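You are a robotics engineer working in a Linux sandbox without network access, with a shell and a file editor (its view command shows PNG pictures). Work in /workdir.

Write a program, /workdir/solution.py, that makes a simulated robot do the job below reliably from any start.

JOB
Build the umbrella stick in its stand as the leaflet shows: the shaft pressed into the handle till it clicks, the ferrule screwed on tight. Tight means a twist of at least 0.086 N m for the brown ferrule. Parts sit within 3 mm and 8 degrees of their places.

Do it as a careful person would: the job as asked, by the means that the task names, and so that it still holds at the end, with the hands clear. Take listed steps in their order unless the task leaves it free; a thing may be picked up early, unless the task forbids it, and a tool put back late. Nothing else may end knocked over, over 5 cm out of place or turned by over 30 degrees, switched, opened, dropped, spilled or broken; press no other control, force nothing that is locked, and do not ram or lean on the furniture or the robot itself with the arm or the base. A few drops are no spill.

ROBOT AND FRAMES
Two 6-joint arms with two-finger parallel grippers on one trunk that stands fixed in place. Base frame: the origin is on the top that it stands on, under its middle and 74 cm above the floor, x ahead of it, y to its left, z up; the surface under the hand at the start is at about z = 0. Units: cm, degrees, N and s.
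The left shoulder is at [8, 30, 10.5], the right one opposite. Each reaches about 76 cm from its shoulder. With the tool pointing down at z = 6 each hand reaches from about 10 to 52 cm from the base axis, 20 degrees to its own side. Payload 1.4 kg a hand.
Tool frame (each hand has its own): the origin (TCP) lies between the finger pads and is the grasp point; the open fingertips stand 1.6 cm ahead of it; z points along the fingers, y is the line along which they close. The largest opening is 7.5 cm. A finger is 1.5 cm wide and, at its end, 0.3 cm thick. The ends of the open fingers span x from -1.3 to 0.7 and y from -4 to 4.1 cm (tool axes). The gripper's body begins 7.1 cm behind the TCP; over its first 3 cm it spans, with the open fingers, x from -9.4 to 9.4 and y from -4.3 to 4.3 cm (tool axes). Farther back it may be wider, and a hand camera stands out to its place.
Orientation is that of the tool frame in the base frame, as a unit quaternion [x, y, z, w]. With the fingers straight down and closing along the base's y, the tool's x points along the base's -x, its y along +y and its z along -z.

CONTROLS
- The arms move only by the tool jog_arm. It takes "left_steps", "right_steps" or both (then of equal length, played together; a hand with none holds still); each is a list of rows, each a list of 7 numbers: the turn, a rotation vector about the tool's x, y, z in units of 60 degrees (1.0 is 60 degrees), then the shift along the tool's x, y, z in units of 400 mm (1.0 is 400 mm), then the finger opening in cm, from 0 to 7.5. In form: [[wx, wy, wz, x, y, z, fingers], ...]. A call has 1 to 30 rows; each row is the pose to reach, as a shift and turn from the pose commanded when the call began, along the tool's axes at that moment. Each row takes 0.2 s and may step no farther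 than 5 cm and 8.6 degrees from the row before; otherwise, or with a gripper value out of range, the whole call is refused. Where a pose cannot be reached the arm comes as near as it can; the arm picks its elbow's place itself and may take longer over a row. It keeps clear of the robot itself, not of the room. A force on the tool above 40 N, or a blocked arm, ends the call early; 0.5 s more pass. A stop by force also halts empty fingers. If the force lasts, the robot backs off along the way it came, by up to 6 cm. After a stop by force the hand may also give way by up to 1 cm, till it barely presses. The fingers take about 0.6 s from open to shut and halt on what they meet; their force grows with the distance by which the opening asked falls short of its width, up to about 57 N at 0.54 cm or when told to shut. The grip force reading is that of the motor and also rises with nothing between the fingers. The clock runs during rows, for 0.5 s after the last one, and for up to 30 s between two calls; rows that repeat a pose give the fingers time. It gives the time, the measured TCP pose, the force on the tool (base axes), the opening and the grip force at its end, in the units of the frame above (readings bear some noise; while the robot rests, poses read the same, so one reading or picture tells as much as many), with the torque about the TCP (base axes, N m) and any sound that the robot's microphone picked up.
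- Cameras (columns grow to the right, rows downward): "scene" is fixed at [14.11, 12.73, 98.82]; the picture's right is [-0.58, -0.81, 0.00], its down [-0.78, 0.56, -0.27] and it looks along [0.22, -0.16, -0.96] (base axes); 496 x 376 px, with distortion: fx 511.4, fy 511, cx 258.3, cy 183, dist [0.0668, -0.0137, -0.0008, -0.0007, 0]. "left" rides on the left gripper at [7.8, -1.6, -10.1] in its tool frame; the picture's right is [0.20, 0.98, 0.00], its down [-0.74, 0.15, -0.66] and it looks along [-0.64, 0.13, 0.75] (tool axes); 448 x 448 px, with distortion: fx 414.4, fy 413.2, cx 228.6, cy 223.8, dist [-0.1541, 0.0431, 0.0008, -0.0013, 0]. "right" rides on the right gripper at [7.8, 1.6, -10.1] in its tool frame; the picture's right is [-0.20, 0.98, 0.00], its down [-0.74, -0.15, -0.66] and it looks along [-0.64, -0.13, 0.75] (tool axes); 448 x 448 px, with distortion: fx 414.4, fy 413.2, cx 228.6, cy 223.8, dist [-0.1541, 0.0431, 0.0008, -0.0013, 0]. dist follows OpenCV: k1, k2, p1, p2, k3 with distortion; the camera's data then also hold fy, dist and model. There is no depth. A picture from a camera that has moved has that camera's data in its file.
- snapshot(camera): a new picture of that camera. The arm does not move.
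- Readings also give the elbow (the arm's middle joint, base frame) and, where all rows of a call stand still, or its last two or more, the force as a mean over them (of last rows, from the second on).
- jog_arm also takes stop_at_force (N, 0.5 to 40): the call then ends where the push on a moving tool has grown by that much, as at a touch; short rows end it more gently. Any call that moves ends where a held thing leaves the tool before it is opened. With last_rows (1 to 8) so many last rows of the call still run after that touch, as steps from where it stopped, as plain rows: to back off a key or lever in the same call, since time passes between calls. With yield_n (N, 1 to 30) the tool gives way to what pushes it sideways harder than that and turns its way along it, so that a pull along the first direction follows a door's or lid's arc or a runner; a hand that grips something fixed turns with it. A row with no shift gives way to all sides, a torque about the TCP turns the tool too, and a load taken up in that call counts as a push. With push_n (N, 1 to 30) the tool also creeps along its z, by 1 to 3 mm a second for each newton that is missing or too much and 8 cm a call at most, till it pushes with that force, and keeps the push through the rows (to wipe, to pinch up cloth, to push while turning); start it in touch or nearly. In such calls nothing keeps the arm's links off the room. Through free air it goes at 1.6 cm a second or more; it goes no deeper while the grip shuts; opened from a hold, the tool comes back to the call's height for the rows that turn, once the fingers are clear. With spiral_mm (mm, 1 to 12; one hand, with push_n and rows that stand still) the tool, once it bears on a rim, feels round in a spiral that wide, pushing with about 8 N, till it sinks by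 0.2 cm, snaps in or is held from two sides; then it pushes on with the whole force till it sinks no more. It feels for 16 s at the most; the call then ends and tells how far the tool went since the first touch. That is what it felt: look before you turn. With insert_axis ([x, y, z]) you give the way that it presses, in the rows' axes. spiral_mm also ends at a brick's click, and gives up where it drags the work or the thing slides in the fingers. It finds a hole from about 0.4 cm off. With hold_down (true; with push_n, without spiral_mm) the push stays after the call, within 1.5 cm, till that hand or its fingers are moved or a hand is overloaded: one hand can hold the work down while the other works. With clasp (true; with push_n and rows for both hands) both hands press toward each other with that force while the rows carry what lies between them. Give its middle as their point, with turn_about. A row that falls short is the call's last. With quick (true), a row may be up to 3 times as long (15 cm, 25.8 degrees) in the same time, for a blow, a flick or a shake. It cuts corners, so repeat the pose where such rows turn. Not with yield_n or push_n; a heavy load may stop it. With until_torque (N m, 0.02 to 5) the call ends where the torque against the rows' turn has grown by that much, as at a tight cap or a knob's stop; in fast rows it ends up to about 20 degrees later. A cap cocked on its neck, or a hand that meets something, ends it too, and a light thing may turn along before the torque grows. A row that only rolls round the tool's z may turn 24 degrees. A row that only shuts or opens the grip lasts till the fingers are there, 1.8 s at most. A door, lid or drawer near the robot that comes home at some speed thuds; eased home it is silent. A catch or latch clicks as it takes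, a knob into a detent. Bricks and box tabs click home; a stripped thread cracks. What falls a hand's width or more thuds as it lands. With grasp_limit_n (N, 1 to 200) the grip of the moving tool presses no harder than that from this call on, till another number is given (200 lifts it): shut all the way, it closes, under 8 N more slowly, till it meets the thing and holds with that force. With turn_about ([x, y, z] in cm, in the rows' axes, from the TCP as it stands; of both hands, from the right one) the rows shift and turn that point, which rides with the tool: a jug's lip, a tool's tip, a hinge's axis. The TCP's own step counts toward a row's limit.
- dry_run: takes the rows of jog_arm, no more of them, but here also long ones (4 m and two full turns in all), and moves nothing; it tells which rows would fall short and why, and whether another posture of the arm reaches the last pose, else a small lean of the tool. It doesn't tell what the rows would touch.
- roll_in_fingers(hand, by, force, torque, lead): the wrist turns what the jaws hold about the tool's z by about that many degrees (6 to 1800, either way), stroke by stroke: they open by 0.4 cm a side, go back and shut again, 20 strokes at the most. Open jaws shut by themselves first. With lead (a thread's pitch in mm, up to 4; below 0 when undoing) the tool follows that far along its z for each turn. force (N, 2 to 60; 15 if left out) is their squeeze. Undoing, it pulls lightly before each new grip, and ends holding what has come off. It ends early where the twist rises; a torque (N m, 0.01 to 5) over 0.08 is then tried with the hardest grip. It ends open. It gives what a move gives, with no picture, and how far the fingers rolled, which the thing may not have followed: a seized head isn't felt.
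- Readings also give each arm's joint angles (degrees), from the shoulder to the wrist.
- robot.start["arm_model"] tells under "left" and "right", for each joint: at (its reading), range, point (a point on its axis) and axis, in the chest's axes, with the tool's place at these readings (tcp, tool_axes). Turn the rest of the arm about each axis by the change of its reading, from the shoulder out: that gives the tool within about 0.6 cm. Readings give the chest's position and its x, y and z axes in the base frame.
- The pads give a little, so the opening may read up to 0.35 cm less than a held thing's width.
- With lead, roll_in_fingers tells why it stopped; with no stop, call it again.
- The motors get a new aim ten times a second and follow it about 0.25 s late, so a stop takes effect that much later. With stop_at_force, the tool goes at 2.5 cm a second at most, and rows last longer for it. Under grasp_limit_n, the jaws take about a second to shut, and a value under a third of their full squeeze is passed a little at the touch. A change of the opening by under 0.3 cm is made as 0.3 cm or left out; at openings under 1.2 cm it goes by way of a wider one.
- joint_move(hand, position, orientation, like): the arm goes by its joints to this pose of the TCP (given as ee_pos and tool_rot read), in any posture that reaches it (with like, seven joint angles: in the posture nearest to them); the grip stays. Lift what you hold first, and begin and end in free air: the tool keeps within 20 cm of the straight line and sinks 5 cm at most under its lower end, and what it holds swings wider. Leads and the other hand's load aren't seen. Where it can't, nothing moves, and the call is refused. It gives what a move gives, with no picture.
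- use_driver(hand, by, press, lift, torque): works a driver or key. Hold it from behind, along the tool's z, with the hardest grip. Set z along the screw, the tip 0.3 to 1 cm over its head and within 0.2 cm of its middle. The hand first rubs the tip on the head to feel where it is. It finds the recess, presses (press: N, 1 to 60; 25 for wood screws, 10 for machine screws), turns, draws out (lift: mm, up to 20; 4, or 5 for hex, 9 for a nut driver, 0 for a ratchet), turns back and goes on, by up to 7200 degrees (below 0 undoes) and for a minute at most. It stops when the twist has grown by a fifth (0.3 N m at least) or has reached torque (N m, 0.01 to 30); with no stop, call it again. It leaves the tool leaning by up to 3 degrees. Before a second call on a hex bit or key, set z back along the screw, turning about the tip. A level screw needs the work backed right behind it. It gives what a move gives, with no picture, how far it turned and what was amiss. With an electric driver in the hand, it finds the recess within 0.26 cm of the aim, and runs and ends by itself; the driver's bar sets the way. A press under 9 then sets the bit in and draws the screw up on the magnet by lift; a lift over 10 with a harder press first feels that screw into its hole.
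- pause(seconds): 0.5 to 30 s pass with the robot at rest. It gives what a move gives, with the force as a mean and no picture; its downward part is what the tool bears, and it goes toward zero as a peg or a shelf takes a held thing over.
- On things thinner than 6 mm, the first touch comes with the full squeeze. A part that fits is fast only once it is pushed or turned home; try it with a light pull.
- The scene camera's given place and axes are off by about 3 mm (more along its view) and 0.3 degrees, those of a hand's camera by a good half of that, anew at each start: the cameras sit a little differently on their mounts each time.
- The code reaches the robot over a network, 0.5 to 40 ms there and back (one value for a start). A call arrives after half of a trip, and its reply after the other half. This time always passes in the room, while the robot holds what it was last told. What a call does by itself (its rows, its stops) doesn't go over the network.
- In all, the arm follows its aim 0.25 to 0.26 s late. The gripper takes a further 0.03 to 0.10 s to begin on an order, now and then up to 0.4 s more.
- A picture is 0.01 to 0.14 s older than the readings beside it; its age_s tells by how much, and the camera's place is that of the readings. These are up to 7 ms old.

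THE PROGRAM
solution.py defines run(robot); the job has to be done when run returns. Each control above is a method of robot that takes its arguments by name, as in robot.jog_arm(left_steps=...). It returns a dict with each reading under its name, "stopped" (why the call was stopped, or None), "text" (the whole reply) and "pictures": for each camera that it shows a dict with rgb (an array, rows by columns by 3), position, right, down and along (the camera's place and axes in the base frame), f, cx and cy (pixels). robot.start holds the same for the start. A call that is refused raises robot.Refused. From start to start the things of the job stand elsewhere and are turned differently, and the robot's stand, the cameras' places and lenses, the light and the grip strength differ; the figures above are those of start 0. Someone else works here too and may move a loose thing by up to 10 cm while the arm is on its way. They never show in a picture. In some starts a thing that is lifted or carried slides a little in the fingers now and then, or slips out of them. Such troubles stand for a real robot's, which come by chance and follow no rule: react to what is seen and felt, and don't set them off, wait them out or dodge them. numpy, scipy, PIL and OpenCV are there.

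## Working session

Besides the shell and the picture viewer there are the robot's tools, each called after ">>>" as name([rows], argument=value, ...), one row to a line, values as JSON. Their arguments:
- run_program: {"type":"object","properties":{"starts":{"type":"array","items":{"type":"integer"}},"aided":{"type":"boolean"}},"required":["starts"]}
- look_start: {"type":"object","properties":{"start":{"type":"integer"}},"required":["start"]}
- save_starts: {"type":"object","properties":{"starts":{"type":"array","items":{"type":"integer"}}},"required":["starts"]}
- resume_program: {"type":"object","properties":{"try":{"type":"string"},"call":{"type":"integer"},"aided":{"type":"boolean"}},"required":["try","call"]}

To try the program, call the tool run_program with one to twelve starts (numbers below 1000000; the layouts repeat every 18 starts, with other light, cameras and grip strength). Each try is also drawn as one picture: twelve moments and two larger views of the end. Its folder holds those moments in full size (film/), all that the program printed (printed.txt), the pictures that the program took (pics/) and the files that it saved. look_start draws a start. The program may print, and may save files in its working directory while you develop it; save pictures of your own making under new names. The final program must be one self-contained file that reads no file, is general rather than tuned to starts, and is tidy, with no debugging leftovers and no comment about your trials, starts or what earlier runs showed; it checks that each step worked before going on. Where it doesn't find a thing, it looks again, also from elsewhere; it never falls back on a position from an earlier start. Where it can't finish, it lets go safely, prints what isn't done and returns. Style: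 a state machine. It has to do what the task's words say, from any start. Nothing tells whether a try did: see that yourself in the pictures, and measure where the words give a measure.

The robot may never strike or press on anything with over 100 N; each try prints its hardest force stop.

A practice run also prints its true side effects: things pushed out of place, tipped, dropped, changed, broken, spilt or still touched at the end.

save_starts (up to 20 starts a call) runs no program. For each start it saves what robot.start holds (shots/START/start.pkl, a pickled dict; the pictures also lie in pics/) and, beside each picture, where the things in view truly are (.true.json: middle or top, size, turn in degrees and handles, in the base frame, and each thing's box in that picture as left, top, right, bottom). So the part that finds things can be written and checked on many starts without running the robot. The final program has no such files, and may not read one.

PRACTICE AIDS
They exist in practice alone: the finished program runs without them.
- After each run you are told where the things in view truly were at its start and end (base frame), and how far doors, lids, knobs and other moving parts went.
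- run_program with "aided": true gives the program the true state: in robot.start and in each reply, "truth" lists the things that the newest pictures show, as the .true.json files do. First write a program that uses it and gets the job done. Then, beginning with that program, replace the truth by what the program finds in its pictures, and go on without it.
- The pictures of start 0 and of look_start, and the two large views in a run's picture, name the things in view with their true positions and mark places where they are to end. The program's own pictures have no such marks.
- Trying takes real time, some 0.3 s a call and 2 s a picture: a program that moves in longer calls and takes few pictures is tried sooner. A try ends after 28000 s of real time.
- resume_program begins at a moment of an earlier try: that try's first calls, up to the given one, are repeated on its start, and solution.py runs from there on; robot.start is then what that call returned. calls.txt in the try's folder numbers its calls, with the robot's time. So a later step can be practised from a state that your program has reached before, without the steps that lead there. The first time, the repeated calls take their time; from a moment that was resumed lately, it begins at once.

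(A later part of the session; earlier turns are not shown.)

>>> run_program(starts=[475,449,467,445,446,447,448,450,451,452,471,462], aided=true)

```text
start 475: the program ran to its end; ended at 1473 s after 875 calls; force stops 0; side effects: none; picture: runs/040_start475/film.png
truly, at the start (base frame, cm): square blue handle middle [34.9, 15.6, 2.4], turned 165.0 degrees; yellow tip cup middle [22.7, -8.1, 1.8], turned -160.0 degrees; buffer spring middle [20.9, 8.4, 1.3], turned 108.0 degrees; slim runner middle [49.2, -19.3, 2.2], turned -174.0 degrees; white stop sleeve middle [45.0, 3.2, 1.1], turned 115.0 degrees; top notch middle [29.9, 7.5, 0.8], turned 171.0 degrees; green felt washer middle [32.5, -7.0, 2.1], turned -78.0 degrees; red rosette middle [28.4, 26.7, 2.1], turned -106.0 degrees; silver top cap middle [21.0, -15.6, 2.3], turned -78.0 degrees; short shaft middle [40.9, 23.2, 9.7], turned -106.0 degrees; brown ferrule middle [40.9, -6.5, 1.9], turned 28.0 degrees; red upper shell middle [40.8, -31.0, 1.8], turned -90.0 degrees; teal upper shell middle [40.8, -25.5, 1.8], turned -90.0 degrees; yellow upper shell middle [40.8, -36.5, 1.8], turned -90.0 degrees; shell board middle [35.0, -31.0, 0.5], turned -90.0 degrees; yellow lower shell middle [29.6, -25.5, 1.7], turned -90.0 degrees
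truly, at the end (base frame, cm): square blue handle middle [35.0, 4.5, 3.6], turned 91.0 degrees; yellow tip cup middle [35.0, 4.5, 7.3], turned -172.0 degrees; slim runner middle [35.1, 4.5, 11.5], turned -131.0 degrees; white stop sleeve middle [35.1, 4.5, 14.8], turned 133.0 degrees; top notch middle [35.0, 4.4, 18.0], turned 136.0 degrees; green felt washer middle [35.1, 4.5, 18.8], turned -77.0 degrees; red rosette middle [35.0, 4.4, 19.0], turned -139.0 degrees; silver top cap middle [35.0, 4.4, 19.6], turned -62.0 degrees; short shaft middle [35.0, 4.5, 12.6], turned -104.0 degrees; brown ferrule middle [35.0, 4.5, 21.9], turned -12.0 degrees; red lower shell middle [29.6, -36.5, 1.7], turned -90.0 degrees; teal lower shell middle [29.6, -31.0, 1.7], turned -90.0 degrees; yellow upper shell middle [40.8, -36.5, 1.8], turned -90.0 degrees; shell board middle [35.0, -31.0, 0.5], turned -90.0 degrees; yellow lower shell middle [29.6, -25.5, 1.7], turned -90.0 degrees; red upper shell middle [40.8, -31.0, 1.8], turned -90.0 degrees
Handle: it sits in the fingers so that it cannot be brought to the stand.
Handle: there is no free way for the arm.
Handle: there is no free way for the arm.
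Sleeve: it is not where it was seen.
Sleeve: it is not where it was seen.
Ferrule: twist 0.11 N m.
The umbrella stick is built.

start 449: the program ran to its end; ended at 1322 s after 815 calls; force stops 0; side effects: none; picture: runs/040_start449/film.png
truly, at the start (base frame, cm): square blue handle middle [36.2, 19.3, 3.7], turned 145.0 degrees; yellow tip cup middle [13.7, 2.8, 0.9], turned 21.0 degrees; buffer spring middle [40.0, 3.5, 1.3], turned 92.0 degrees; slim runner middle [16.4, -15.2, 2.2], turned 137.0 degrees; white stop sleeve middle [15.3, -5.1, 1.1], turned -13.0 degrees; top notch middle [26.0, 8.2, 1.5], turned -129.0 degrees; green felt washer middle [37.0, -5.0, 2.1], turned -81.0 degrees; red rosette middle [28.2, 27.2, 2.1], turned -105.0 degrees; silver top cap middle [25.0, -12.9, 2.3], turned -81.0 degrees; short shaft middle [40.8, 23.9, 9.7], turned -105.0 degrees; brown ferrule middle [40.9, 11.3, 1.9], turned 162.0 degrees; red upper shell middle [35.8, -31.0, 1.8], turned -90.0 degrees; teal upper shell middle [35.8, -25.5, 1.8], turned -90.0 degrees; yellow upper shell middle [35.8, -36.5, 1.8], turned -90.0 degrees; peg board middle [33.7, 22.6, 2.0], turned -105.0 degrees; shell board middle [30.0, -31.0, 0.5], turned -90.0 degrees
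truly, at the end (base frame, cm): square blue handle middle [30.0, 4.6, 3.6], turned -180.0 degrees; yellow tip cup middle [30.0, 4.5, 7.3], turned -11.0 degrees; slim runner middle [30.0, 4.5, 11.5], turned 168.0 degrees; red rosette middle [30.1, 4.5, 19.0], turned -140.0 degrees; silver top cap middle [30.1, 4.5, 19.6], turned -87.0 degrees; brown ferrule middle [30.0, 4.5, 21.9], turned 120.0 degrees; red lower shell middle [24.6, -36.5, 1.7], turned -90.0 degrees; teal lower shell middle [24.6, -31.0, 1.7], turned -90.0 degrees; yellow upper shell middle [35.8, -36.5, 1.8], turned -90.0 degrees; shell board middle [30.0, -31.0, 0.5], turned -90.0 degrees; red upper shell middle [35.8, -31.0, 1.8], turned -90.0 degrees; yellow lower shell middle [24.6, -25.5, 1.7], turned -90.0 degrees; teal upper shell middle [35.8, -25.5, 1.8], turned -90.0 degrees; peg board middle [33.7, 22.7, 2.0], turned -105.0 degrees; button board middle [30.0, -74.0, 1.0], turned -90.0 degrees; handle leaflet middle [58.4, -52.5, 13.3], turned -90.0 degrees
Ferrule: twist 0.13 N m.
The umbrella stick is built.

start 467: the program ran to its end; ended at 1267 s after 773 calls; force stops 0; side effects: none; picture: runs/040_start467/film.png
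truly, at the start (base frame, cm): square blue handle middle [36.2, 19.3, 3.7], turned 145.0 degrees; yellow tip cup middle [13.7, 2.8, 0.9], turned 21.0 degrees; buffer spring middle [40.0, 3.5, 1.3], turned 92.0 degrees; slim runner middle [16.4, -15.2, 2.2], turned 137.0 degrees; white stop sleeve middle [15.3, -5.1, 1.1], turned -13.0 degrees; top notch middle [26.0, 8.2, 1.5], turned -129.0 degrees; green felt washer middle [37.0, -5.0, 2.1], turned -81.0 degrees; red rosette middle [28.2, 27.2, 2.1], turned -105.0 degrees; silver top cap middle [25.0, -12.9, 2.3], turned -81.0 degrees; short shaft middle [40.8, 23.9, 9.7], turned -105.0 degrees; brown ferrule middle [40.9, 11.3, 1.9], turned 162.0 degrees; red upper shell middle [35.8, -31.0, 1.8], turned -90.0 degrees; teal upper shell middle [35.8, -25.5, 1.8], turned -90.0 degrees; yellow upper shell middle [35.8, -36.5, 1.8], turned -90.0 degrees; peg board middle [33.7, 22.6, 2.0], turned -105.0 degrees; shell board middle [30.0, -31.0, 0.5], turned -90.0 degrees
truly, at the end (base frame, cm): square blue handle middle [30.0, 4.5, 3.6], turned -180.0 degrees; yellow tip cup middle [29.9, 4.4, 7.3], turned -9.0 degrees; buffer spring middle [30.0, 4.5, 8.0], turned 100.0 degrees; slim runner middle [30.0, 4.5, 11.5], turned 175.0 degrees; white stop sleeve middle [30.0, 4.5, 14.8], turned 15.0 degrees; red rosette middle [30.0, 4.5, 19.0], turned -143.0 degrees; silver top cap middle [30.0, 4.5, 19.6], turned -81.0 degrees; brown ferrule middle [30.0, 4.5, 21.9], turned 117.0 degrees; red lower shell middle [24.6, -36.5, 1.7], turned -90.0 degrees; teal lower shell middle [24.6, -31.0, 1.7], turned -90.0 degrees; yellow upper shell middle [35.8, -36.5, 1.8], turned -90.0 degrees; shell board middle [30.0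, -31.0, 0.5], turned -90.0 degrees; red upper shell middle [35.8, -31.0, 1.8], turned -90.0 degrees; yellow lower shell middle [24.6, -25.5, 1.7], turned -90.0 degrees; teal upper shell middle [35.8, -25.5, 1.8], turned -90.0 degrees; peg board middle [33.7, 22.6, 2.0], turned -105.0 degrees
Ferrule: twist 0.12 N m.
The umbrella stick is built.

start 445: the program ran to its end; ended at 1344 s after 778 calls; force stops 0; side effects: none; picture: runs/040_start445/film.png
truly, at the start (base frame, cm): square blue handle middle [29.4, 27.5, 2.8], turned 146.0 degrees; yellow tip cup middle [32.2, 4.1, 1.7], turned -14.0 degrees; buffer spring middle [39.8, -0.5, 1.3], turned 72.0 degrees; slim runner middle [23.6, -5.7, 1.0], turned 107.0 degrees; white stop sleeve middle [43.1, -25.0, 1.1], turned -176.0 degrees; top notch middle [38.1, 24.1, 0.7], turned -65.0 degrees; green felt washer middle [38.3, -12.6, 2.1], turned -87.0 degrees; silver top cap middle [25.6, -19.2, 2.3], turned -87.0 degrees; short shaft middle [36.5, 17.5, 9.7], turned -90.0 degrees; brown ferrule middle [36.8, -4.4, 1.9], turned -179.0 degrees; teal upper shell middle [35.8, -30.5, 1.8], turned -90.0 degrees; red upper shell middle [35.8, -36.0, 1.8], turned -90.0 degrees; yellow upper shell middle [35.8, -41.5, 1.8], turned -90.0 degrees; shell board middle [30.0, -36.0, 0.5], turned -90.0 degrees; yellow lower shell middle [24.6, -30.5, 1.7], turned -90.0 degrees; peg board middle [32.0, -15.9, 1.1], turned -87.0 degrees
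truly, at the end (base frame, cm): yellow tip cup middle [30.0, -0.6, 7.3], turned 31.0 degrees; red lower shell middle [24.6, -41.5, 1.7], turned -90.0 degrees; teal lower shell middle [24.6, -36.0, 1.7], turned -90.0 degrees; yellow upper shell middle [35.8, -41.5, 1.8], turned -90.0 degrees; shell board middle [30.0, -36.0, 0.5], turned -90.0 degrees; yellow lower shell middle [24.6, -30.5, 1.7], turned -90.0 degrees; red upper shell middle [35.8, -36.0, 1.8], turned -90.0 degrees; teal upper shell middle [35.8, -30.5, 1.8], turned -90.0 degrees; peg board middle [32.0, -15.9, 1.1], turned -87.0 degrees; peg board middle [29.6, 14.8, 2.0], turned -88.0 degrees; handle leaflet middle [58.4, -57.5, 13.3], turned -90.0 degrees; white tray middle [54.5, 53.5, 1.5], turned -90.0 degrees; button board middle [30.0, -79.0, 1.0], turned -90.0 degrees
Sleeve: it is not where it was seen.
Ferrule: twist 0.17 N m.
The umbrella stick is built.

start 446: the program ran to its end; ended at 1274 s after 790 calls; force stops 0; side effects: none; picture: runs/040_start446/film.png
truly, at the start (base frame, cm): square blue handle middle [43.9, 2.5, 2.8], turned -35.0 degrees; yellow tip cup middle [13.8, -15.1, 0.9], turned -89.0 degrees; buffer spring middle [46.0, 8.6, 1.3], turned -69.0 degrees; slim runner middle [18.1, 2.6, 2.2], turned -33.0 degrees; white stop sleeve middle [41.8, -3.0, 1.1], turned 133.0 degrees; top notch middle [30.3, 9.7, 1.0], turned -3.0 degrees; green felt washer middle [43.4, -10.9, 2.1], turned -95.0 degrees; red rosette middle [26.1, 25.5, 2.1], turned -74.0 degrees; silver top cap middle [29.9, -15.8, 2.3], turned -95.0 degrees; short shaft middle [38.6, 29.0, 9.7], turned -74.0 degrees; brown ferrule middle [15.0, -7.4, 1.9], turned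 -61.0 degrees; red upper shell middle [40.8, -31.0, 1.8], turned -90.0 degrees; teal upper shell middle [40.8, -25.5, 1.8], turned -90.0 degrees; yellow upper shell middle [40.8, -36.5, 1.8], turned -90.0 degrees; shell board middle [35.0, -31.0, 0.5], turned -90.0 degrees; peg board middle [33.1, 24.4, 2.0], turned -74.0 degrees
truly, at the end (base frame, cm): square blue handle middle [35.0, 4.5, 3.6], turned 0.0 degrees; yellow tip cup middle [35.0, 4.4, 7.3], turned -47.0 degrees; buffer spring middle [35.0, 4.4, 8.0], turned -76.0 degrees; slim runner middle [35.1, 4.5, 11.5], turned -63.0 degrees; white stop sleeve middle [35.0, 4.5, 14.8], turned 137.0 degrees; top notch middle [35.0, 4.5, 18.0], turned -110.0 degrees; green felt washer middle [35.0, 4.5, 18.8], turned -96.0 degrees; red rosette middle [35.1, 4.5, 19.0], turned -113.0 degrees; silver top cap middle [35.0, 4.5, 19.6], turned -96.0 degrees; short shaft middle [35.0, 4.5, 12.6], turned -116.0 degrees; brown ferrule middle [35.0, 4.5, 21.9], turned -71.0 degrees; red lower shell middle [29.6, -36.5, 1.7], turned -90.0 degrees; teal lower shell middle [29.6, -31.0, 1.7], turned -90.0 degrees; yellow upper shell middle [40.8, -36.5, 1.8], turned -90.0 degrees; shell board middle [35.0, -31.0, 0.5], turned -90.0 degrees; yellow lower shell middle [29.6, -25.5, 1.7], turned -90.0 degrees
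Handle: it is not where it was seen.
Ferrule: twist 0.12 N m.
The umbrella stick is built.

start 447: the program ran to its end; ended at 1255 s after 776 calls; force stops 0; side effects: none; picture: runs/040_start447/film.png
truly, at the start (base frame, cm): square blue handle middle [32.3, 29.9, 2.8], turned 37.0 degrees; yellow tip cup middle [43.0, -10.0, 0.9], turned 54.0 degrees; buffer spring middle [20.1, 4.0, 1.3], turned -50.0 degrees; slim runner middle [36.4, 3.9, 2.2], turned 152.0 degrees; white stop sleeve middle [44.2, -1.4, 1.1], turned 20.0 degrees; top notch middle [38.7, -1.7, 0.7], turned -159.0 degrees; green felt washer middle [33.0, -12.4, 2.1], turned -94.0 degrees; red rosette middle [24.1, 18.6, 2.1], turned -92.0 degrees; silver top cap middle [19.7, -17.5, 2.3], turned -94.0 degrees; short shaft middle [37.0, 18.0, 9.7], turned -92.0 degrees; brown ferrule middle [43.2, -15.6, 1.9], turned 76.0 degrees; teal upper shell middle [35.8, -30.5, 1.8], turned -90.0 degrees; red upper shell middle [35.8, -36.0, 1.8], turned -90.0 degrees; yellow upper shell middle [35.8, -41.5, 1.8], turned -90.0 degrees; shell board middle [30.0, -36.0, 0.5], turned -90.0 degrees; yellow lower shell middle [24.6, -30.5, 1.7], turned -90.0 degrees
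truly, at the end (base frame, cm): square blue handle middle [30.1, -0.5, 3.6], turned -89.0 degrees; yellow tip cup middle [30.1, -0.4, 7.3], turned 101.0 degrees; slim runner middle [30.1, -0.4, 11.5], turned 139.0 degrees; white stop sleeve middle [30.1, -0.4, 14.8], turned 35.0 degrees; red rosette middle [30.1, -0.5, 19.0], turned -124.0 degrees; silver top cap middle [30.1, -0.5, 19.6], turned -83.0 degrees; brown ferrule middle [30.1, -0.5, 21.9], turned 83.0 degrees; red lower shell middle [24.6, -41.5, 1.7], turned -90.0 degrees; teal lower shell middle [24.6, -36.0, 1.7], turned -90.0 degrees; yellow upper shell middle [35.8, -41.5, 1.8], turned -90.0 degrees; shell board middle [30.0, -36.0, 0.5], turned -90.0 degrees; yellow lower shell middle [24.6, -30.5, 1.7], turned -90.0 degrees; red upper shell middle [35.8, -36.0, 1.8], turned -90.0 degrees; teal upper shell middle [35.8, -30.5, 1.8], turned -90.0 degrees; peg board middle [30.3, 15.4, 2.0], turned -92.0 degrees; peg board middle [26.2, -15.0, 1.1], turned -94.0 degrees
Handle: it is not where it was seen.
Ferrule: twist 0.13 N m.
The umbrella stick is built.

start 448: the program ran to its end; ended at 1325 s after 844 calls; force stops 0; side effects: none; picture: runs/040_start448/film.png
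truly, at the start (base frame, cm): square blue handle middle [29.4, 29.9, 2.8], turned 49.0 degrees; yellow tip cup middle [11.0, -13.9, 0.9], turned -68.0 degrees; buffer spring middle [41.7, -3.7, 1.3], turned 90.0 degrees; slim runner middle [28.7, -3.8, 3.0], turned 31.0 degrees; white stop sleeve middle [16.6, -22.3, 1.1], turned 37.0 degrees; top notch middle [20.6, 25.6, 0.7], turned 163.0 degrees; green felt washer middle [35.9, -10.9, 2.1], turned -88.0 degrees; red rosette middle [17.5, 13.9, 2.1], turned -81.0 degrees; silver top cap middle [23.1, -17.3, 2.3], turned -88.0 degrees; short shaft middle [30.3, 15.9, 9.7], turned -81.0 degrees; brown ferrule middle [32.7, -24.0, 1.9], turned 178.0 degrees; teal upper shell middle [35.8, -30.5, 1.8], turned -90.0 degrees; red upper shell middle [35.8, -36.0, 1.8], turned -90.0 degrees; yellow upper shell middle [35.8, -41.5, 1.8], turned -90.0 degrees; shell board middle [30.0, -36.0, 0.5], turned -90.0 degrees; yellow lower shell middle [24.6, -30.5, 1.7], turned -90.0 degrees
truly, at the end (base frame, cm): square blue handle middle [30.0, -0.5, 3.6], turned 1.0 degrees; yellow tip cup middle [30.0, -0.5, 7.3], turned -33.0 degrees; slim runner middle [30.0, -0.6, 11.5], turned 16.0 degrees; white stop sleeve middle [30.0, -0.5, 14.8], turned 59.0 degrees; top notch middle [30.0, -0.6, 18.0], turned 94.0 degrees; green felt washer middle [30.0, -0.6, 18.8], turned -74.0 degrees; red rosette middle [30.0, -0.6, 19.0], turned -118.0 degrees; silver top cap middle [30.0, -0.6, 19.6], turned -81.0 degrees; short shaft middle [30.0, -0.5, 12.6], turned -84.0 degrees; brown ferrule middle [30.0, -0.5, 21.9], turned 156.0 degrees; red lower shell middle [24.6, -41.5, 1.7], turned -90.0 degrees; teal lower shell middle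 [24.6, -36.0, 1.7], turned -90.0 degrees; yellow upper shell middle [35.8, -41.5, 1.8], turned -90.0 degrees; shell board middle [30.0, -36.0, 0.5], turned -90.0 degrees; yellow lower shell middle [24.6, -30.5, 1.7], turned -90.0 degrees; red upper shell middle [35.8, -36.0, 1.8], turned -90.0 degrees
Notch: it is not where it was seen.
Ferrule: twist 0.14 N m.
The umbrella stick is built.

start 450: the program ran to its end; ended at 1297 s after 860 calls; force stops 0; side effects: none; picture: runs/040_start450/film.png
truly, at the start (base frame, cm): square blue handle middle [47.9, 10.1, 2.8], turned -24.0 degrees; yellow tip cup middle [28.5, 8.6, 0.9], turned -40.0 degrees; buffer spring middle [49.4, 28.4, 1.3], turned -7.0 degrees; slim runner middle [18.6, 1.3, 2.2], turned -62.0 degrees; white stop sleeve middle [11.2, -12.3, 1.1], turned -56.0 degrees; top notch middle [37.5, 19.2, 1.6], turned 34.0 degrees; green felt washer middle [45.3, -7.0, 2.1], turned -83.0 degrees; red rosette middle [26.0, 23.5, 2.1], turned -92.0 degrees; silver top cap middle [33.2, -14.6, 2.3], turned -83.0 degrees; short shaft middle [39.0, 23.0, 9.7], turned -92.0 degrees; brown ferrule middle [42.9, 7.5, 1.9], turned 154.0 degrees; red upper shell middle [40.8, -31.0, 1.8], turned -90.0 degrees; teal upper shell middle [40.8, -25.5, 1.8], turned -90.0 degrees; yellow upper shell middle [40.8, -36.5, 1.8], turned -90.0 degrees; shell board middle [35.0, -31.0, 0.5], turned -90.0 degrees; teal lower shell middle [29.6, -31.0, 1.7], turned -90.0 degrees
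truly, at the end (base frame, cm): square blue handle middle [35.0, 4.5, 3.6], turned 1.0 degrees; yellow tip cup middle [35.0, 4.5, 7.3], turned -23.0 degrees; buffer spring middle [35.0, 4.5, 8.0], turned -57.0 degrees; slim runner middle [35.0, 4.4, 11.5], turned -80.0 degrees; white stop sleeve middle [35.0, 4.4, 14.8], turned -7.0 degrees; top notch middle [35.0, 4.4, 18.0], turned 79.0 degrees; green felt washer middle [35.0, 4.4, 18.8], turned -76.0 degrees; red rosette middle [35.0, 4.4, 19.0], turned -125.0 degrees; silver top cap middle [35.0, 4.5, 19.6], turned -69.0 degrees; short shaft middle [35.0, 4.5, 12.6], turned -96.0 degrees; brown ferrule middle [35.0, 4.5, 21.9], turned 126.0 degrees; teal lower shell middle [29.6, -31.0, 1.7], turned -90.0 degrees; yellow upper shell middle [40.8, -36.5, 1.8], turned -90.0 degrees; shell board middle [35.0, -31.0, 0.5], turned -90.0 degrees; yellow lower shell middle [29.6, -25.5, 1.7], turned -90.0 degrees; red upper shell middle [40.8, -31.0, 1.8], turned -90.0 degrees
Shaft: it does not go into the handle.
Ferrule: twist 0.15 N m.
The umbrella stick is built.

start 451: the program ran to its end; ended at 1166 s after 718 calls; force stops 0; side effects: none; picture: runs/040_start451/film.png
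truly, at the start (base frame, cm): square blue handle middle [46.9, -0.4, 2.8], turned 97.0 degrees; yellow tip cup middle [49.1, 9.6, 0.9], turned -48.0 degrees; buffer spring middle [43.8, 7.6, 1.3], turned 91.0 degrees; slim runner middle [47.4, -8.3, 2.2], turned 112.0 degrees; white stop sleeve middle [25.6, -3.3, 1.1], turned 94.0 degrees; top notch middle [25.1, 1.6, 0.7], turned 119.0 degrees; green felt washer middle [37.4, -11.1, 2.1], turned -96.0 degrees; red rosette middle [22.2, 23.8, 2.1], turned -84.0 degrees; silver top cap middle [23.9, -15.7, 2.3], turned -96.0 degrees; short shaft middle [35.1, 25.2, 9.7], turned -84.0 degrees; brown ferrule middle [46.1, -14.0, 1.9], turned -28.0 degrees; red upper shell middle [40.8, -31.0, 1.8], turned -90.0 degrees; teal upper shell middle [40.8, -25.5, 1.8], turned -90.0 degrees; yellow upper shell middle [40.8, -36.5, 1.8], turned -90.0 degrees; shell board middle [35.0, -31.0, 0.5], turned -90.0 degrees; teal lower shell middle [29.6, -31.0, 1.7], turned -90.0 degrees
truly, at the end (base frame, cm): square blue handle middle [35.0, 4.5, 3.6], turned -179.0 degrees; yellow tip cup middle [35.0, 4.5, 7.3], turned -68.0 degrees; slim runner middle [35.0, 4.5, 11.5], turned 134.0 degrees; white stop sleeve middle [35.0, 4.5, 14.8], turned 113.0 degrees; red rosette middle [35.1, 4.6, 19.0], turned -118.0 degrees; silver top cap middle [35.0, 4.5, 19.6], turned -83.0 degrees; brown ferrule middle [35.0, 4.5, 21.9], turned -26.0 degrees; red lower shell middle [29.6, -36.5, 1.7], turned -90.0 degrees; teal lower shell middle [29.6, -31.0, 1.7], turned -90.0 degrees; yellow lower shell middle [29.6, -25.5, 1.7], turned -90.0 degrees; shell board middle [35.0, -31.0, 0.5], turned -90.0 degrees; yellow upper shell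 middle [40.8, -36.5, 1.8], turned -90.0 degrees; red upper shell middle [40.8, -31.0, 1.8], turned -90.0 degrees; peg board middle [28.9, 21.6, 2.0], turned -84.0 degrees; teal upper shell middle [40.8, -25.5, 1.8], turned -90.0 degrees; peg board middle [30.7, -13.4, 1.1], turned -96.0 degrees
Ferrule: twist 0.16 N m.
The umbrella stick is built.

start 452: the program ran to its end; ended at 1230 s after 761 calls; force stops 0; side effects: none; picture: runs/040_start452/film.png
truly, at the start (base frame, cm): square blue handle middle [43.3, 13.5, 2.8], turned -150.0 degrees; yellow tip cup middle [46.5, 2.2, 0.9], turned 35.0 degrees; buffer spring middle [45.9, 8.2, 1.3], turned 180.0 degrees; slim runner middle [22.1, -11.7, 2.2], turned 56.0 degrees; white stop sleeve middle [50.0, -20.1, 1.1], turned 60.0 degrees; top notch middle [20.3, 15.9, 1.6], turned 35.0 degrees; green felt washer middle [41.5, -7.5, 2.1], turned -90.0 degrees; red rosette middle [20.9, 22.2, 2.1], turned -96.0 degrees; silver top cap middle [28.5, -13.5, 2.3], turned -90.0 degrees; short shaft middle [33.9, 20.9, 9.7], turned -96.0 degrees; brown ferrule middle [21.9, 4.5, 1.9], turned -13.0 degrees; red upper shell middle [40.8, -31.0, 1.8], turned -90.0 degrees; teal upper shell middle [40.8, -25.5, 1.8], turned -90.0 degrees; yellow upper shell middle [40.8, -36.5, 1.8], turned -90.0 degrees; shell board middle [35.0, -31.0, 0.5], turned -90.0 degrees; teal lower shell middle [29.6, -31.0, 1.7], turned -90.0 degrees
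truly, at the end (base frame, cm): square blue handle middle [35.0, 4.5, 3.6], turned -89.0 degrees; yellow tip cup middle [35.0, 4.6, 7.3], turned 41.0 degrees; buffer spring middle [35.0, 4.5, 8.0], turned 172.0 degrees; slim runner middle [35.1, 4.5, 11.5], turned 88.0 degrees; white stop sleeve middle [35.1, 4.6, 14.8], turned 99.0 degrees; red rosette middle [35.0, 4.5, 19.0], turned -138.0 degrees; silver top cap middle [35.0, 4.5, 19.6], turned -80.0 degrees; brown ferrule middle [35.0, 4.5, 21.9], turned -72.0 degrees; red lower shell middle [29.6, -36.5, 1.7], turned -90.0 degrees; teal lower shell middle [29.6, -31.0, 1.7], turned -90.0 degrees; yellow lower shell middle [29.6, -25.5, 1.7], turned -90.0 degrees; shell board middle [35.0, -31.0, 0.5], turned -90.0 degrees; yellow upper shell middle [40.8, -36.5, 1.8], turned -90.0 degrees; red upper shell middle [40.8, -31.0, 1.8], turned -90.0 degrees; teal upper shell middle [40.8, -25.5, 1.8], turned -90.0 degrees; peg board middle [27.0, 18.5, 2.0], turned -96.0 degrees
Ferrule: twist 0.16 N m.
The umbrella stick is built.

start 471: the program ran to its end; ended at 1290 s after 782 calls; force stops 0; side effects: none; picture: runs/040_start471/film.png
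truly, at the start (base frame, cm): square blue handle middle [44.7, 22.8, 2.8], turned -80.0 degrees; yellow tip cup middle [22.8, -11.6, 1.8], turned 158.0 degrees; buffer spring middle [29.5, 23.6, 1.3], turned 160.0 degrees; slim runner middle [16.5, 4.9, 2.2], turned -10.0 degrees; white stop sleeve middle [45.0, 0.2, 1.1], turned 134.0 degrees; top notch middle [31.3, 29.2, 0.7], turned -32.0 degrees; green felt washer middle [31.7, -11.6, 2.1], turned -81.0 degrees; red rosette middle [23.3, 15.5, 2.1], turned -91.0 degrees; silver top cap middle [19.8, -19.6, 2.3], turned -81.0 degrees; short shaft middle [36.3, 15.3, 9.7], turned -91.0 degrees; brown ferrule middle [42.9, 8.7, 1.9], turned 47.0 degrees; teal upper shell middle [35.8, -30.5, 1.8], turned -90.0 degrees; red upper shell middle [35.8, -36.0, 1.8], turned -90.0 degrees; yellow upper shell middle [35.8, -41.5, 1.8], turned -90.0 degrees; shell board middle [30.0, -36.0, 0.5], turned -90.0 degrees; yellow lower shell middle [24.6, -30.5, 1.7], turned -90.0 degrees
truly, at the end (base frame, cm): square blue handle middle [30.0, -0.5, 3.6], turned -179.0 degrees; yellow tip cup middle [30.0, -0.6, 7.3], turned 173.0 degrees; buffer spring middle [30.1, -0.6, 8.0], turned 132.0 degrees; slim runner middle [30.0, -0.5, 11.5], turned -30.0 degrees; white stop sleeve middle [30.0, -0.5, 14.8], turned 105.0 degrees; top notch middle [30.0, -0.5, 18.0], turned -94.0 degrees; green felt washer middle [30.0, -0.5, 18.8], turned -91.0 degrees; red rosette middle [30.0, -0.5, 19.0], turned -127.0 degrees; silver top cap middle [30.0, -0.5, 19.6], turned -74.0 degrees; short shaft middle [30.0, -0.5, 12.6], turned -83.0 degrees; brown ferrule middle [30.0, -0.5, 21.9], turned -2.0 degrees; red lower shell middle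 [24.6, -41.5, 1.7], turned -90.0 degrees; teal lower shell middle [24.6, -36.0, 1.7], turned -90.0 degrees; yellow upper shell middle [35.8, -41.5, 1.8], turned -90.0 degrees; shell board middle [30.0, -36.0, 0.5], turned -90.0 degrees; yellow lower shell middle [24.6, -30.5, 1.7], turned -90.0 degrees
Sleeve: it is not where it was seen.
Ferrule: twist 0.15 N m.
The umbrella stick is built.

start 462: the program ran to its end; ended at 1302 s after 784 calls; force stops 0; side effects: none; picture: runs/040_start462/film.png
truly, at the start (base frame, cm): square blue handle middle [42.0, 9.2, 2.8], turned -2.0 degrees; yellow tip cup middle [44.1, 3.2, 0.9], turned -12.0 degrees; buffer spring middle [19.2, 17.6, 1.3], turned 178.0 degrees; slim runner middle [24.9, -4.2, 2.2], turned 119.0 degrees; white stop sleeve middle [50.2, -10.0, 1.1], turned 152.0 degrees; top notch middle [25.4, 18.6, 0.7], turned 66.0 degrees; green felt washer middle [45.9, -9.1, 2.1], turned -91.0 degrees; red rosette middle [33.4, 22.6, 2.1], turned -85.0 degrees; silver top cap middle [32.9, -15.0, 2.3], turned -91.0 degrees; short shaft middle [46.4, 23.8, 9.7], turned -85.0 degrees; brown ferrule middle [50.0, -0.9, 1.9], turned -106.0 degrees; red upper shell middle [40.8, -31.0, 1.8], turned -90.0 degrees; teal upper shell middle [40.8, -25.5, 1.8], turned -90.0 degrees; yellow upper shell middle [40.8, -36.5, 1.8], turned -90.0 degrees; peg board middle [40.2, 20.3, 2.0], turned -85.0 degrees; shell board middle [35.0, -31.0, 0.5], turned -90.0 degrees
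truly, at the end (base frame, cm): square blue handle middle [35.0, 4.5, 3.6], turned 0.0 degrees; yellow tip cup middle [35.0, 4.5, 7.3], turned 7.0 degrees; buffer spring middle [35.1, 4.4, 8.0], turned 157.0 degrees; slim runner middle [35.0, 4.5, 11.5], turned 144.0 degrees; white stop sleeve middle [35.0, 4.4, 14.8], turned -170.0 degrees; red rosette middle [35.1, 4.4, 19.0], turned -107.0 degrees; silver top cap middle [35.1, 4.4, 19.6], turned -92.0 degrees; short shaft middle [35.0, 4.5, 12.6], turned -113.0 degrees; brown ferrule middle [35.0, 4.5, 21.9], turned -121.0 degrees; red lower shell middle [29.6, -36.5, 1.7], turned -90.0 degrees; teal lower shell middle [29.6, -31.0, 1.7], turned -90.0 degrees; yellow upper shell middle [40.8, -36.5, 1.8], turned -90.0 degrees; shell board middle [35.0, -31.0, 0.5], turned -90.0 degrees; yellow lower shell middle [29.6, -25.5, 1.7], turned -90.0 degrees; red upper shell middle [40.8, -31.0, 1.8], turned -90.0 degrees; teal upper shell middle [40.8, -25.5, 1.8], turned -90.0 degrees
Ferrule: twist 0.13 N m.
The umbrella stick is built.
```

```bash
cd /workdir; for s in 445 446 447 448 471; do echo "--- $s"; grep -n -E "TROUBLE" -B3 runs/040_start$s/log.txt | cut -c1-170 | head -8; done; echo; echo --- 475; grep -n -E "TROUBLE|==|grasp|glance|measure|resting|lifted|gripped" runs/040_start475/log.txt | cut -c1-190 | sed -n 1,48p
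```

```text
--- 445
186-[343 618s] grasp right True 7.5 lean 38 world 38 az 3 open 3.1 [ 43.16 -25.3    0.21]
187-[348 630s] wall 1.0
188-[348 630s] glance 54 0.0 [-0.01 -0.09 -0.  ] [ 0.   -0.    0.07] <37.4 -25.0 1.1 t0 y-176>
189:[348 630s] TROUBLE it is not where it was seen 
--- 446
33-[68 166s] == PICK handle
34-[68 166s] grasp left True 7.5 lean 38 world 38 az -33 open 4.7 [43.98  2.88 -0.21]
35-[72 182s] glance 0 0.05 [-0.63 -0.86 -0.12] [-0.   -0.   -0.79] <44.3 -0.6 2.8 t0 y-35>
36:[72 182s] TROUBLE it is not where it was seen 
--- 447
32-[71 180s] == PICK handle
33-[71 180s] grasp left True 7.5 lean 38 world 38 az 38 open 4.7 [31.9  31.41 -0.04]
34-[76 193s] glance 0 0.0 [0.31 0.4  0.83] [-0.   -0.    1.61] <23.5 30.5 2.8 t0 y37>
35:[76 193s] TROUBLE it is not where it was seen 
--- 448
223-[461 690s] == PICK notch
224-[461 690s] grasp right True 7.5 lean 38 world 38 az 74 open 4.1 [21.07 25.65 -0.15]
225-[466 702s] glance 74 0.01 [ 0.12 -0.28 -0.32] [-0.   -0.    0.01] <27.6 28.9 0.7 t0 y163>
226:[466 702s] TROUBLE it is not where it was seen 
--- 471
174-[355 606s] grasp right True 7.5 lean 38 world 38 az 31 open 3.1 [45.19 -2.19  0.18]
175-[360 620s] wall 0.8821827322244644
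176-[360 620s] glance 51 0.03 [0.33 0.37 0.75] [-0.    0.   -0.23] <45.5 7.4 1.1 t0 y133>
177:[360 620s] TROUBLE it is not where it was seen 

--- 475
1:[0 0s] == WAKE None
5:[8 16s] == SURVEY None
36:[85 212s] == NEXT None
37:[85 212s] == PICK handle
38:[85 212s] grasp right False 7.5 lean 120 world 31 az 72 open 4.7 [35.31 11.62  2.06]
39:[89 221s] glance 0 0.85 [-0.08  0.01 -0.03] [ 1.59 -1.41  1.21] <34.9 15.6 2.4 t90 y165>
40:[92 225s] glance 1 0.51 [0.11 0.04 0.15] [-0.59  0.68  0.08] <34.9 15.6 2.4 t90 y165>
41:[97 231s] gripped 2.97 21.4
42:[99 235s] lifted 2 2.97 0.51 <35.0 15.4 6.6 t91 y166>
43:[99 235s] == SET_ASIDE handle
44:[99 235s] resting place [12.79 11.47  1.5 ] [ 0.43  0.9  -0.  ] 30.232134596648553
47:[108 257s] == NEXT handle
48:[108 257s] == PICK handle
49:[108 257s] grasp left True 4.7 lean 60 world -28 az 64 open 4.7 [12.55 11.36  1.24]
50:[114 273s] glance 3 0.93 [0.03 0.08 0.  ] [-0.93 -0.54  0.25] <13.0 14.3 1.5 t90 y157>
51:[116 276s] glance 4 0.81 [-0.01 -0.08 -0.  ] [-0.64  2.17  0.38] <13.0 14.3 1.5 t90 y157>
52:[119 281s] gripped 2.95 21.9
53:[121 286s] lifted 5 2.95 0.87 <13.1 14.4 6.7 t90 y158>
54:[121 286s] == SEAT handle
55:[121 286s] TROUBLE it sits in the fingers so that it cannot be brought to the stand 
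56:[121 286s] == RECOVER handle
57:[122 289s] == SET_ASIDE handle
58:[122 289s] resting place [18. 14.  0.] [0. 0. 1.] 60.193157298373684
68:[128 299s] TROUBLE there is no free way for the arm 
69:[128 299s] == RECOVER handle
70:[129 302s] == SET_ASIDE handle
71:[129 302s] resting place [18. 14.  0.] [0. 0. 1.] 60.193157298373684
81:[135 308s] TROUBLE there is no free way for the arm 
82:[135 308s] == RECOVER handle
83:[136 311s] == SET_ASIDE handle
84:[136 311s] resting place [18. 14.  0.] [-0.  0.  1.] 60.193157298373684
86:[146 342s] == NEXT handle
87:[146 342s] == PICK handle
88:[146 342s] grasp right True 7.5 lean 38 world 38 az 97 open 4.7 [18.11 14.18 -0.22]
89:[151 358s] glance 6 0.87 [-0.08  0.17  0.26] [0.   0.   0.06] <17.1 15.1 2.8 t0 y100>
90:[154 361s] glance 7 0.63 [ 0.02 -0.   -0.  ] [-0.   -0.    0.29] <17.1 15.1 2.8 t0 y100>
91:[158 367s] gripped 2.95 21.4
92:[160 370s] lifted 8 2.95 0.59 <17.0 15.0 7.5 t0 y100>
93:[160 370s] == SEAT handle
94:[165 383s] measure 9 0.7 held [-0.22  0.01  0.18] -0.5 target [ 0.02  0.25 -0.14] [-0.7  0.4] rel [ 0.01 -0.    5.41] tilt 1.0 <35.0 4.5 8.1 t0 y90>
95:[168 386s] measure 10 0.65 held [ 0.08  0.01 -0.08] 0.2 target [-0.04 -0.09  0.09] [-0.8 -0.3] rel [ 0.18 -0.18  3.92] tilt 0.8 <35.2 4.3 6.6 t1 y89>
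97:[172 389s] measure 11 0.65 held [-0.02 -0.   -0.  ] -0.2 target [ 0.04 -0.03 -0.01] [-0.8 -0.3] rel [0.06 0.08 3.7 ] tilt 0.2 <35.0 4.5 6.4 t0 y89>
99:[175 391s] measure 12 0.68 held [ 0.12  0.02 -0.1 ] 0.6 target [-0.01 -0.15  0.04] [-0.6 -0.1] rel [-0.09 -0.08  2.47] tilt 1.8 <35.0 4.5 5.2 t1 y89>
102:[178 399s] == CHECK handle
104:[180 399s] == NEXT handle
105:[180 399s] == PICK shaft
106:[180 399s] grasp right True 7.5 lean 57 world 57 az 48 open 2.5 [42.36 21.39  0.9 ]
107:[185 412s] glance 14 0.53 [ 0.05 -0.04 -0.16] [-0.    0.   -0.85] <40.9 23.2 9.7 t0 y-106>
```

```bash
cd /workdir && awk '/== PICK shaft/{p=1} /== PRESS/{p=0} p' runs/040_start450/log.txt | cut -c1-190 | head -90
```

```text
[105 226s] == PICK shaft
[105 226s] grasp right True 7.5 lean 57 world 57 az 60 open 2.5 [38.28 23.84  0.9 ]
[110 239s] glance 8 0.54 [ 0.06 -0.03 -0.22] [-0.    0.   -2.01] <39.0 23.0 9.7 t0 y-92>
[113 242s] glance 9 0.49 [-0.02  0.02 -0.03] [-0.  -0.  -0.8] <39.0 23.0 9.7 t0 y-92>
[119 250s] gripped 0.67 57.3
[121 256s] lifted 10 0.67 0.56 <39.0 23.1 17.0 t2 y-92>
[121 256s] == INSERT shaft
[125 264s] measure 11 0.71 held [-0.02  0.01 -0.11] 0.3 target [ 0.16 -0.22 -0.15] [-0.1  0.2] rel [-0.36  0.03 10.79] tilt 1.0 <35.0 4.4 19.5 t1 y-99>
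[128 267s] measure 12 0.7 held [-0.08 -0.02  0.13] -1.5 target [ 0.51 -0.52  0.28] [-0.2  0.3] rel [-0.53  0.67  8.86] tilt 0.8 <35.2 4.4 17.8 t1 y-99>
[131 269s] measure 13 0.72 held [-0.05 -0.02  0.09] -0.0 target [ 0.19  0.   -0.15] [-0.5  0.7] rel [-0.32  0.1   6.89] tilt 0.3 <35.6 3.9 15.7 t2 y-99>
[131 269s] settle 0 5.6
[135 271s] measure 14 0.71 held [-0.15  0.   -0.17] 0.2 target [-0.1   0.08  0.17] [-0.6  0.8] rel [ 0.04 -0.13  6.71] tilt 0.7 <36.0 3.8 15.4 t2 y-99>
[135 271s] settle 0 2.1
[141 275s] measure 15 0.79 held [-0.   -0.01  0.07] -0.1 target [ 0.11  0.01 -0.06] [-0.3  0.6] rel [-0.07  0.02  6.78] tilt 0.4 <35.8 3.9 15.5 t2 y-99>
[141 275s] settle 0 1.1
[147 280s] measure 16 0.75 held [ 0.04  0.01 -0.05] 0.3 target [-0.04 -0.02  0.02] [-0.1  0.6] rel [0.02 0.03 6.84] tilt 0.3 <35.9 3.9 15.6 t2 y-99>
[148 282s] sank 1.29 dq [ 0.09  1.23 -0.12 -1.14  0.09 -0.1 ] [-2.5 -3.7  3.4]
[150 282s] measure 17 0.75 held [ 0.02 -0.    0.03] -0.3 target [-0.73  0.85 -0.14] [0.6 0.7] rel [ 1.02 -0.54  6.41] tilt 0.9 <36.2 4.3 15.2 t2 y-99>
[150 282s] enter 0 depth -0.01 beside 1.16
[153 284s] measure 18 0.75 held [-0.05 -0.   -0.03] 0.1 target [-0.03 -0.06 -0.03] [-0.2  0.4] rel [-0.07  0.08  6.52] tilt 0.9 <35.9 4.0 15.2 t2 y-99>
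[153 284s] settle 0 1.2
[157 286s] measure 19 0.79 held [ 0.03  0.   -0.05] 0.2 target [-0.1  -0.    0.05] [-0.3  0.6] rel [ 0.1  -0.01  6.8 ] tilt 0.7 <36.1 3.8 15.6 t2 y-99>
[157 286s] settle 0 1.4
[161 288s] measure 20 0.79 held [-0.    0.01 -0.04] 0.0 target [ 0.07 -0.08 -0.03] [-0.3  0.6] rel [-0.1   0.08  6.81] tilt 0.6 <35.8 4.0 15.5 t2 y-98>
[161 288s] settle 0 1.3
[165 290s] measure 21 0.79 held [0. 0. 0.] 0.0 target [ 0.06 -0.03 -0.01] [-0.1  0.5] rel [-0.07  0.05  6.82] tilt 0.7 <35.9 3.9 15.5 t2 y-98>
[166 292s] sank 1.27 dq [ 0.    1.01 -0.06 -0.88  0.1  -0.01] [-3.8 -3.2  3. ]
[168 292s] measure 22 0.77 held [ 0.03 -0.    0.12] -0.3 target [ 0.11  0.1  -0.17] [0.2 0.9] rel [0.06 0.19 6.46] tilt 0.2 <36.1 4.2 15.2 t2 y-98>
[168 292s] enter 1 depth -0.06 beside 0.20
[171 294s] measure 23 0.74 held [-0.03  0.01 -0.16] 0.4 target [-0.04 -0.    0.04] [-0.   0.5] rel [-0.13 -0.02  6.75] tilt 0.7 <35.8 3.9 15.5 t2 y-98>
[171 294s] settle 0 2.4
[176 298s] measure 24 0.77 held [ 0.02 -0.    0.01] -0.2 target [-0.09 -0.02 -0.02] [-0.   0.5] rel [0.09 0.   6.79] tilt 0.3 <36.0 3.7 15.5 t2 y-98>
[176 298s] settle 0 1.0
[181 301s] measure 25 0.75 held [ 0.01  0.   -0.02] 0.1 target [ 0.05 -0.08 -0.03] [-0.2  0.7] rel [-0.05  0.    6.84] tilt 0.7 <35.9 3.8 15.6 t2 y-98>
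[181 301s] settle 0 1.0
[185 303s] measure 26 0.74 held [-0.05 -0.01  0.09] -1.0 target [-0.    0.13 -0.24] [-0.1  0.8] rel [ 0.08 -0.1   7.07] tilt 0.7 <36.1 3.7 15.6 t2 y-99>
[185 303s] settle 0 1.1
[189 305s] measure 27 0.76 held [ 0.04  0.01 -0.06] 1.1 target [-0.03 -0.02  0.22] [0.  0.8] rel [-0.05 -0.05  6.55] tilt 0.8 <36.0 3.8 15.2 t3 y-98>
[190 307s] sank 1.0 dq [-0.09  0.55 -0.05 -0.92  0.07 -0.01] [-3.5 -3.2  3. ]
[192 307s] measure 28 0.77 held [-0.03 -0.01  0.14] -0.3 target [ 0.21  0.21 -0.08] [0.8 1.5] rel [0.05 0.07 6.47] tilt 0.9 <36.2 4.0 15.2 t2 y-98>
[192 307s] enter 2 depth -0.07 beside 0.09
[195 309s] measure 29 0.74 held [ 0.01  0.01 -0.08] 0.2 target [0.04 0.04 0.02] [0.1 0.8] rel [-0.06 -0.06  6.68] tilt 0.5 <36.0 3.7 15.4 t2 y-98>
[195 309s] settle 0 2.7
[199 311s] measure 30 0.78 held [ 0.    0.   -0.02] 0.0 target [ 0.1  -0.09  0.  ] [-0.   0.9] rel [-0.04  0.11  6.8 ] tilt 0.4 <36.0 3.9 15.5 t2 y-98>
[199 311s] settle 0 1.5
[202 312s] measure 31 0.77 held [ 0.01 -0.    0.  ] 0.1 target [0.01 0.01 0.02] [-0.1  0.9] rel [0.04 0.03 6.77] tilt 0.4 <36.0 3.8 15.5 t2 y-98>
[203 314s] sank 1.22 dq [ 0.04  0.86 -0.01 -0.74  0.13 -0.01] [-3.5 -3.1  2.2]
[205 314s] measure 32 0.79 held [ 0.07  0.01 -0.04] -0.1 target [0.04 0.12 0.07] [0.5 1.4] rel [0.12 0.03 6.3 ] tilt 0.5 <36.3 4.0 15.2 t2 y-98>
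[205 314s] enter 3 depth 0.10 beside 0.12
[208 317s] measure 33 0.73 held [ 0.01 -0.   -0.03] 0.2 target [-0.13 -0.07  0.08] [-0.4  0.9] rel [ 0.1  -0.06  6.32] tilt 1.2 <36.1 3.8 15.2 t3 y-98>
[208 317s] settle 0 3.2
[214 321s] measure 34 0.69 held [-0.07 -0.01  0.02] 0.1 target [ 0.02  0.09 -0.09] [-0.3  0.8] rel [-0.06 -0.01  6.81] tilt 0.8 <35.8 3.9 15.5 t2 y-98>
[215 323s] sank 1.26 dq [ 0.03  1.03 -0.03 -1.06  0.11 -0.01] [-2.5 -3.7  2.8]
[217 323s] measure 35 0.8 held [ 0.04 -0.01  0.17] -0.6 target [0.19 0.23 0.09] [0.4 1.6] rel [0.07 0.1  6.17] tilt 1.0 <36.1 4.1 15.2 t2 y-98>
[217 323s] enter 4 depth 0.23 beside 0.13
[220 325s] measure 36 0.73 held [-0.06  0.01 -0.16] 0.5 target [-0.   -0.03 -0.  ] [-0.3  0.6] rel [-0.16 -0.02  6.76] tilt 0.9 <35.8 3.8 15.5 t2 y-98>
[220 325s] settle 0 4.1
[223 326s] measure 37 0.77 held [ 0.03  0.   -0.01] 0.0 target [ 0.02 -0.03 -0.01] [-0.3  0.7] rel [ 0.06 -0.05  6.81] tilt 0.8 <36.0 3.8 15.6 t2 y-98>
[224 328s] sank 1.26 dq [ 0.13  0.98  0.03 -0.88  0.21 -0.  ] [-3.  -4.1  1.7]
[226 328s] measure 38 0.77 held [-0.01 -0.    0.02] -0.2 target [ 0.15  0.13 -0.14] [0.3 0.9] rel [0.14 0.02 6.54] tilt 0.6 <36.2 4.0 15.2 t2 y-99>
[226 328s] enter 5 depth -0.14 beside 0.14
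[227 330s] TROUBLE it does not go into the handle 
[227 330s] == RECOVER shaft
[229 338s] == INSERT shaft
[233 344s] measure 39 0.77 held [-0.03  0.    0.03] -1.1 target [-0.01 -0.12  0.01] [-0.1  0.1] rel [ 0.19 -0.03 10.69] tilt 0.7 <35.4 4.5 19.3 t2 y-100>
[236 346s] measure 40 0.74 held [ 0.04  0.01 -0.05] 0.6 target [ 0.07  0.   -0.01] [-0.1  0.3] rel [ 0.06 -0.09  9.15] tilt 0.7 <35.5 4.6 17.8 t3 y-100>
[239 349s] measure 41 0.76 held [-0.06 -0.01  0.01] -0.1 target [-0.12  0.17  0.05] [-0.5  0.2] rel [ 0.29 -0.32  6.84] tilt 0.8 <35.5 4.5 15.5 t3 y-100>
[239 349s] settle 0 6.7
[248 356s] measure 42 0.75 held [ 0.02 -0.01  0.07] -0.1 target [-0.04  0.1   0.04] [-0.5  0. ] rel [ 0.06 -0.03  6.74] tilt 0.7 <35.2 4.8 15.4 t3 y-100>
[249 358s] sank 1.19 dq [ 0.06  1.79 -0.    0.01  0.15  0.01] [-0.7 -2.2  0.9]
[251 358s] measure 43 0.77 held [-0.19 -0.01  0.04] -0.3 target [ 0.08 -0.08 -0.05] [-0.6 -0.7] rel [0.03 0.02 5.56] tilt 2.7 <35.3 4.9 14.1 t4 y-100>
[251 358s] enter 0 depth 0.84 beside 0.04
[252 362s] lowered 4.18 for 3.93 [0.12 0.1 ]
```

```bash
cd /workdir && ls dev && wc -l src/*.py && python dev/build.py final && python dev/lint.py | head -20 && wc solution.py
```

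```text
align_bench.py
align_test.py
ba.py
bind_stats.py
body_stats.py
build.py
cal_test.py
drift_stats.py
drop.py
ed.py
enter_stats.py
env.py
episodes.py
final_037.py
fing.py
fit.py
fits.py
fix_test.py
foot_bench.py
foot_test.py
foot_test2.py
glance2.py
glance_stats.py
hang_stats.py
holder_test.py
ident2.py
ident_stats.py
inv_stats.py
kin0.py
kin1.py
lastpics.py
level_test.py
lg.sh
lint.py
lm.py
mock.py
mont.py
mount_stats.py
move_test.py
plan_test.py
play.py
plot.py
profile.py
scout_test.py
self_fit.py
self_fit2.py
self_fit3.py
self_test.py
self_test2.py
shaft_stats.py
slack.py
slides.py
stiff.py
survey_stats.py
t1.py
t2.py
t3.py
t4.py
t5.py
t6.py
t7.py
t_b2.py
t_b3.py
t_bundle.py
t_fing.py
t_fing2.py
t_flat.py
t_notch.py
t_nudge.py
t_nudge2.py
t_own.py
t_r.py
t_s.py
t_trk2.py
t_trk3.py
tilt_stats.py
track_bench.py
trk.py
trkshow.py
tune_shape.py
ver_stats.py
x_probe.py
x_probe2.py
x_thorough.py
   242 src/a_base.py
   133 src/b_shapes.py
   374 src/c_motion.py
   123 src/d_calib.py
   143 src/e_fit.py
   353 src/f_find.py
   395 src/g_bench.py
   197 src/h_plan.py
   594 src/i_job.py
    72 src/y_debug.py
  2626 total
2504 lines; longest 120 over 120: 0
['    grey = np.log(cv2.GaussianBlur(view.rgb.astype(np.float32).mean(2), (0, 0), 0.7) + 30)', '    logs = np.log(cv2.GaussianBlur(view.rgb.astype(np.float32), (0, 0), 1.0 if view.arm else 0.4) + 8)', '    return np.sqrt(edges.mean(-1) * np.exp(np.log((edges @ sides + 0.4) / (sides.sum(0) + 1)).mean(-1)))']
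  2504  16237 131992 solution.py
```

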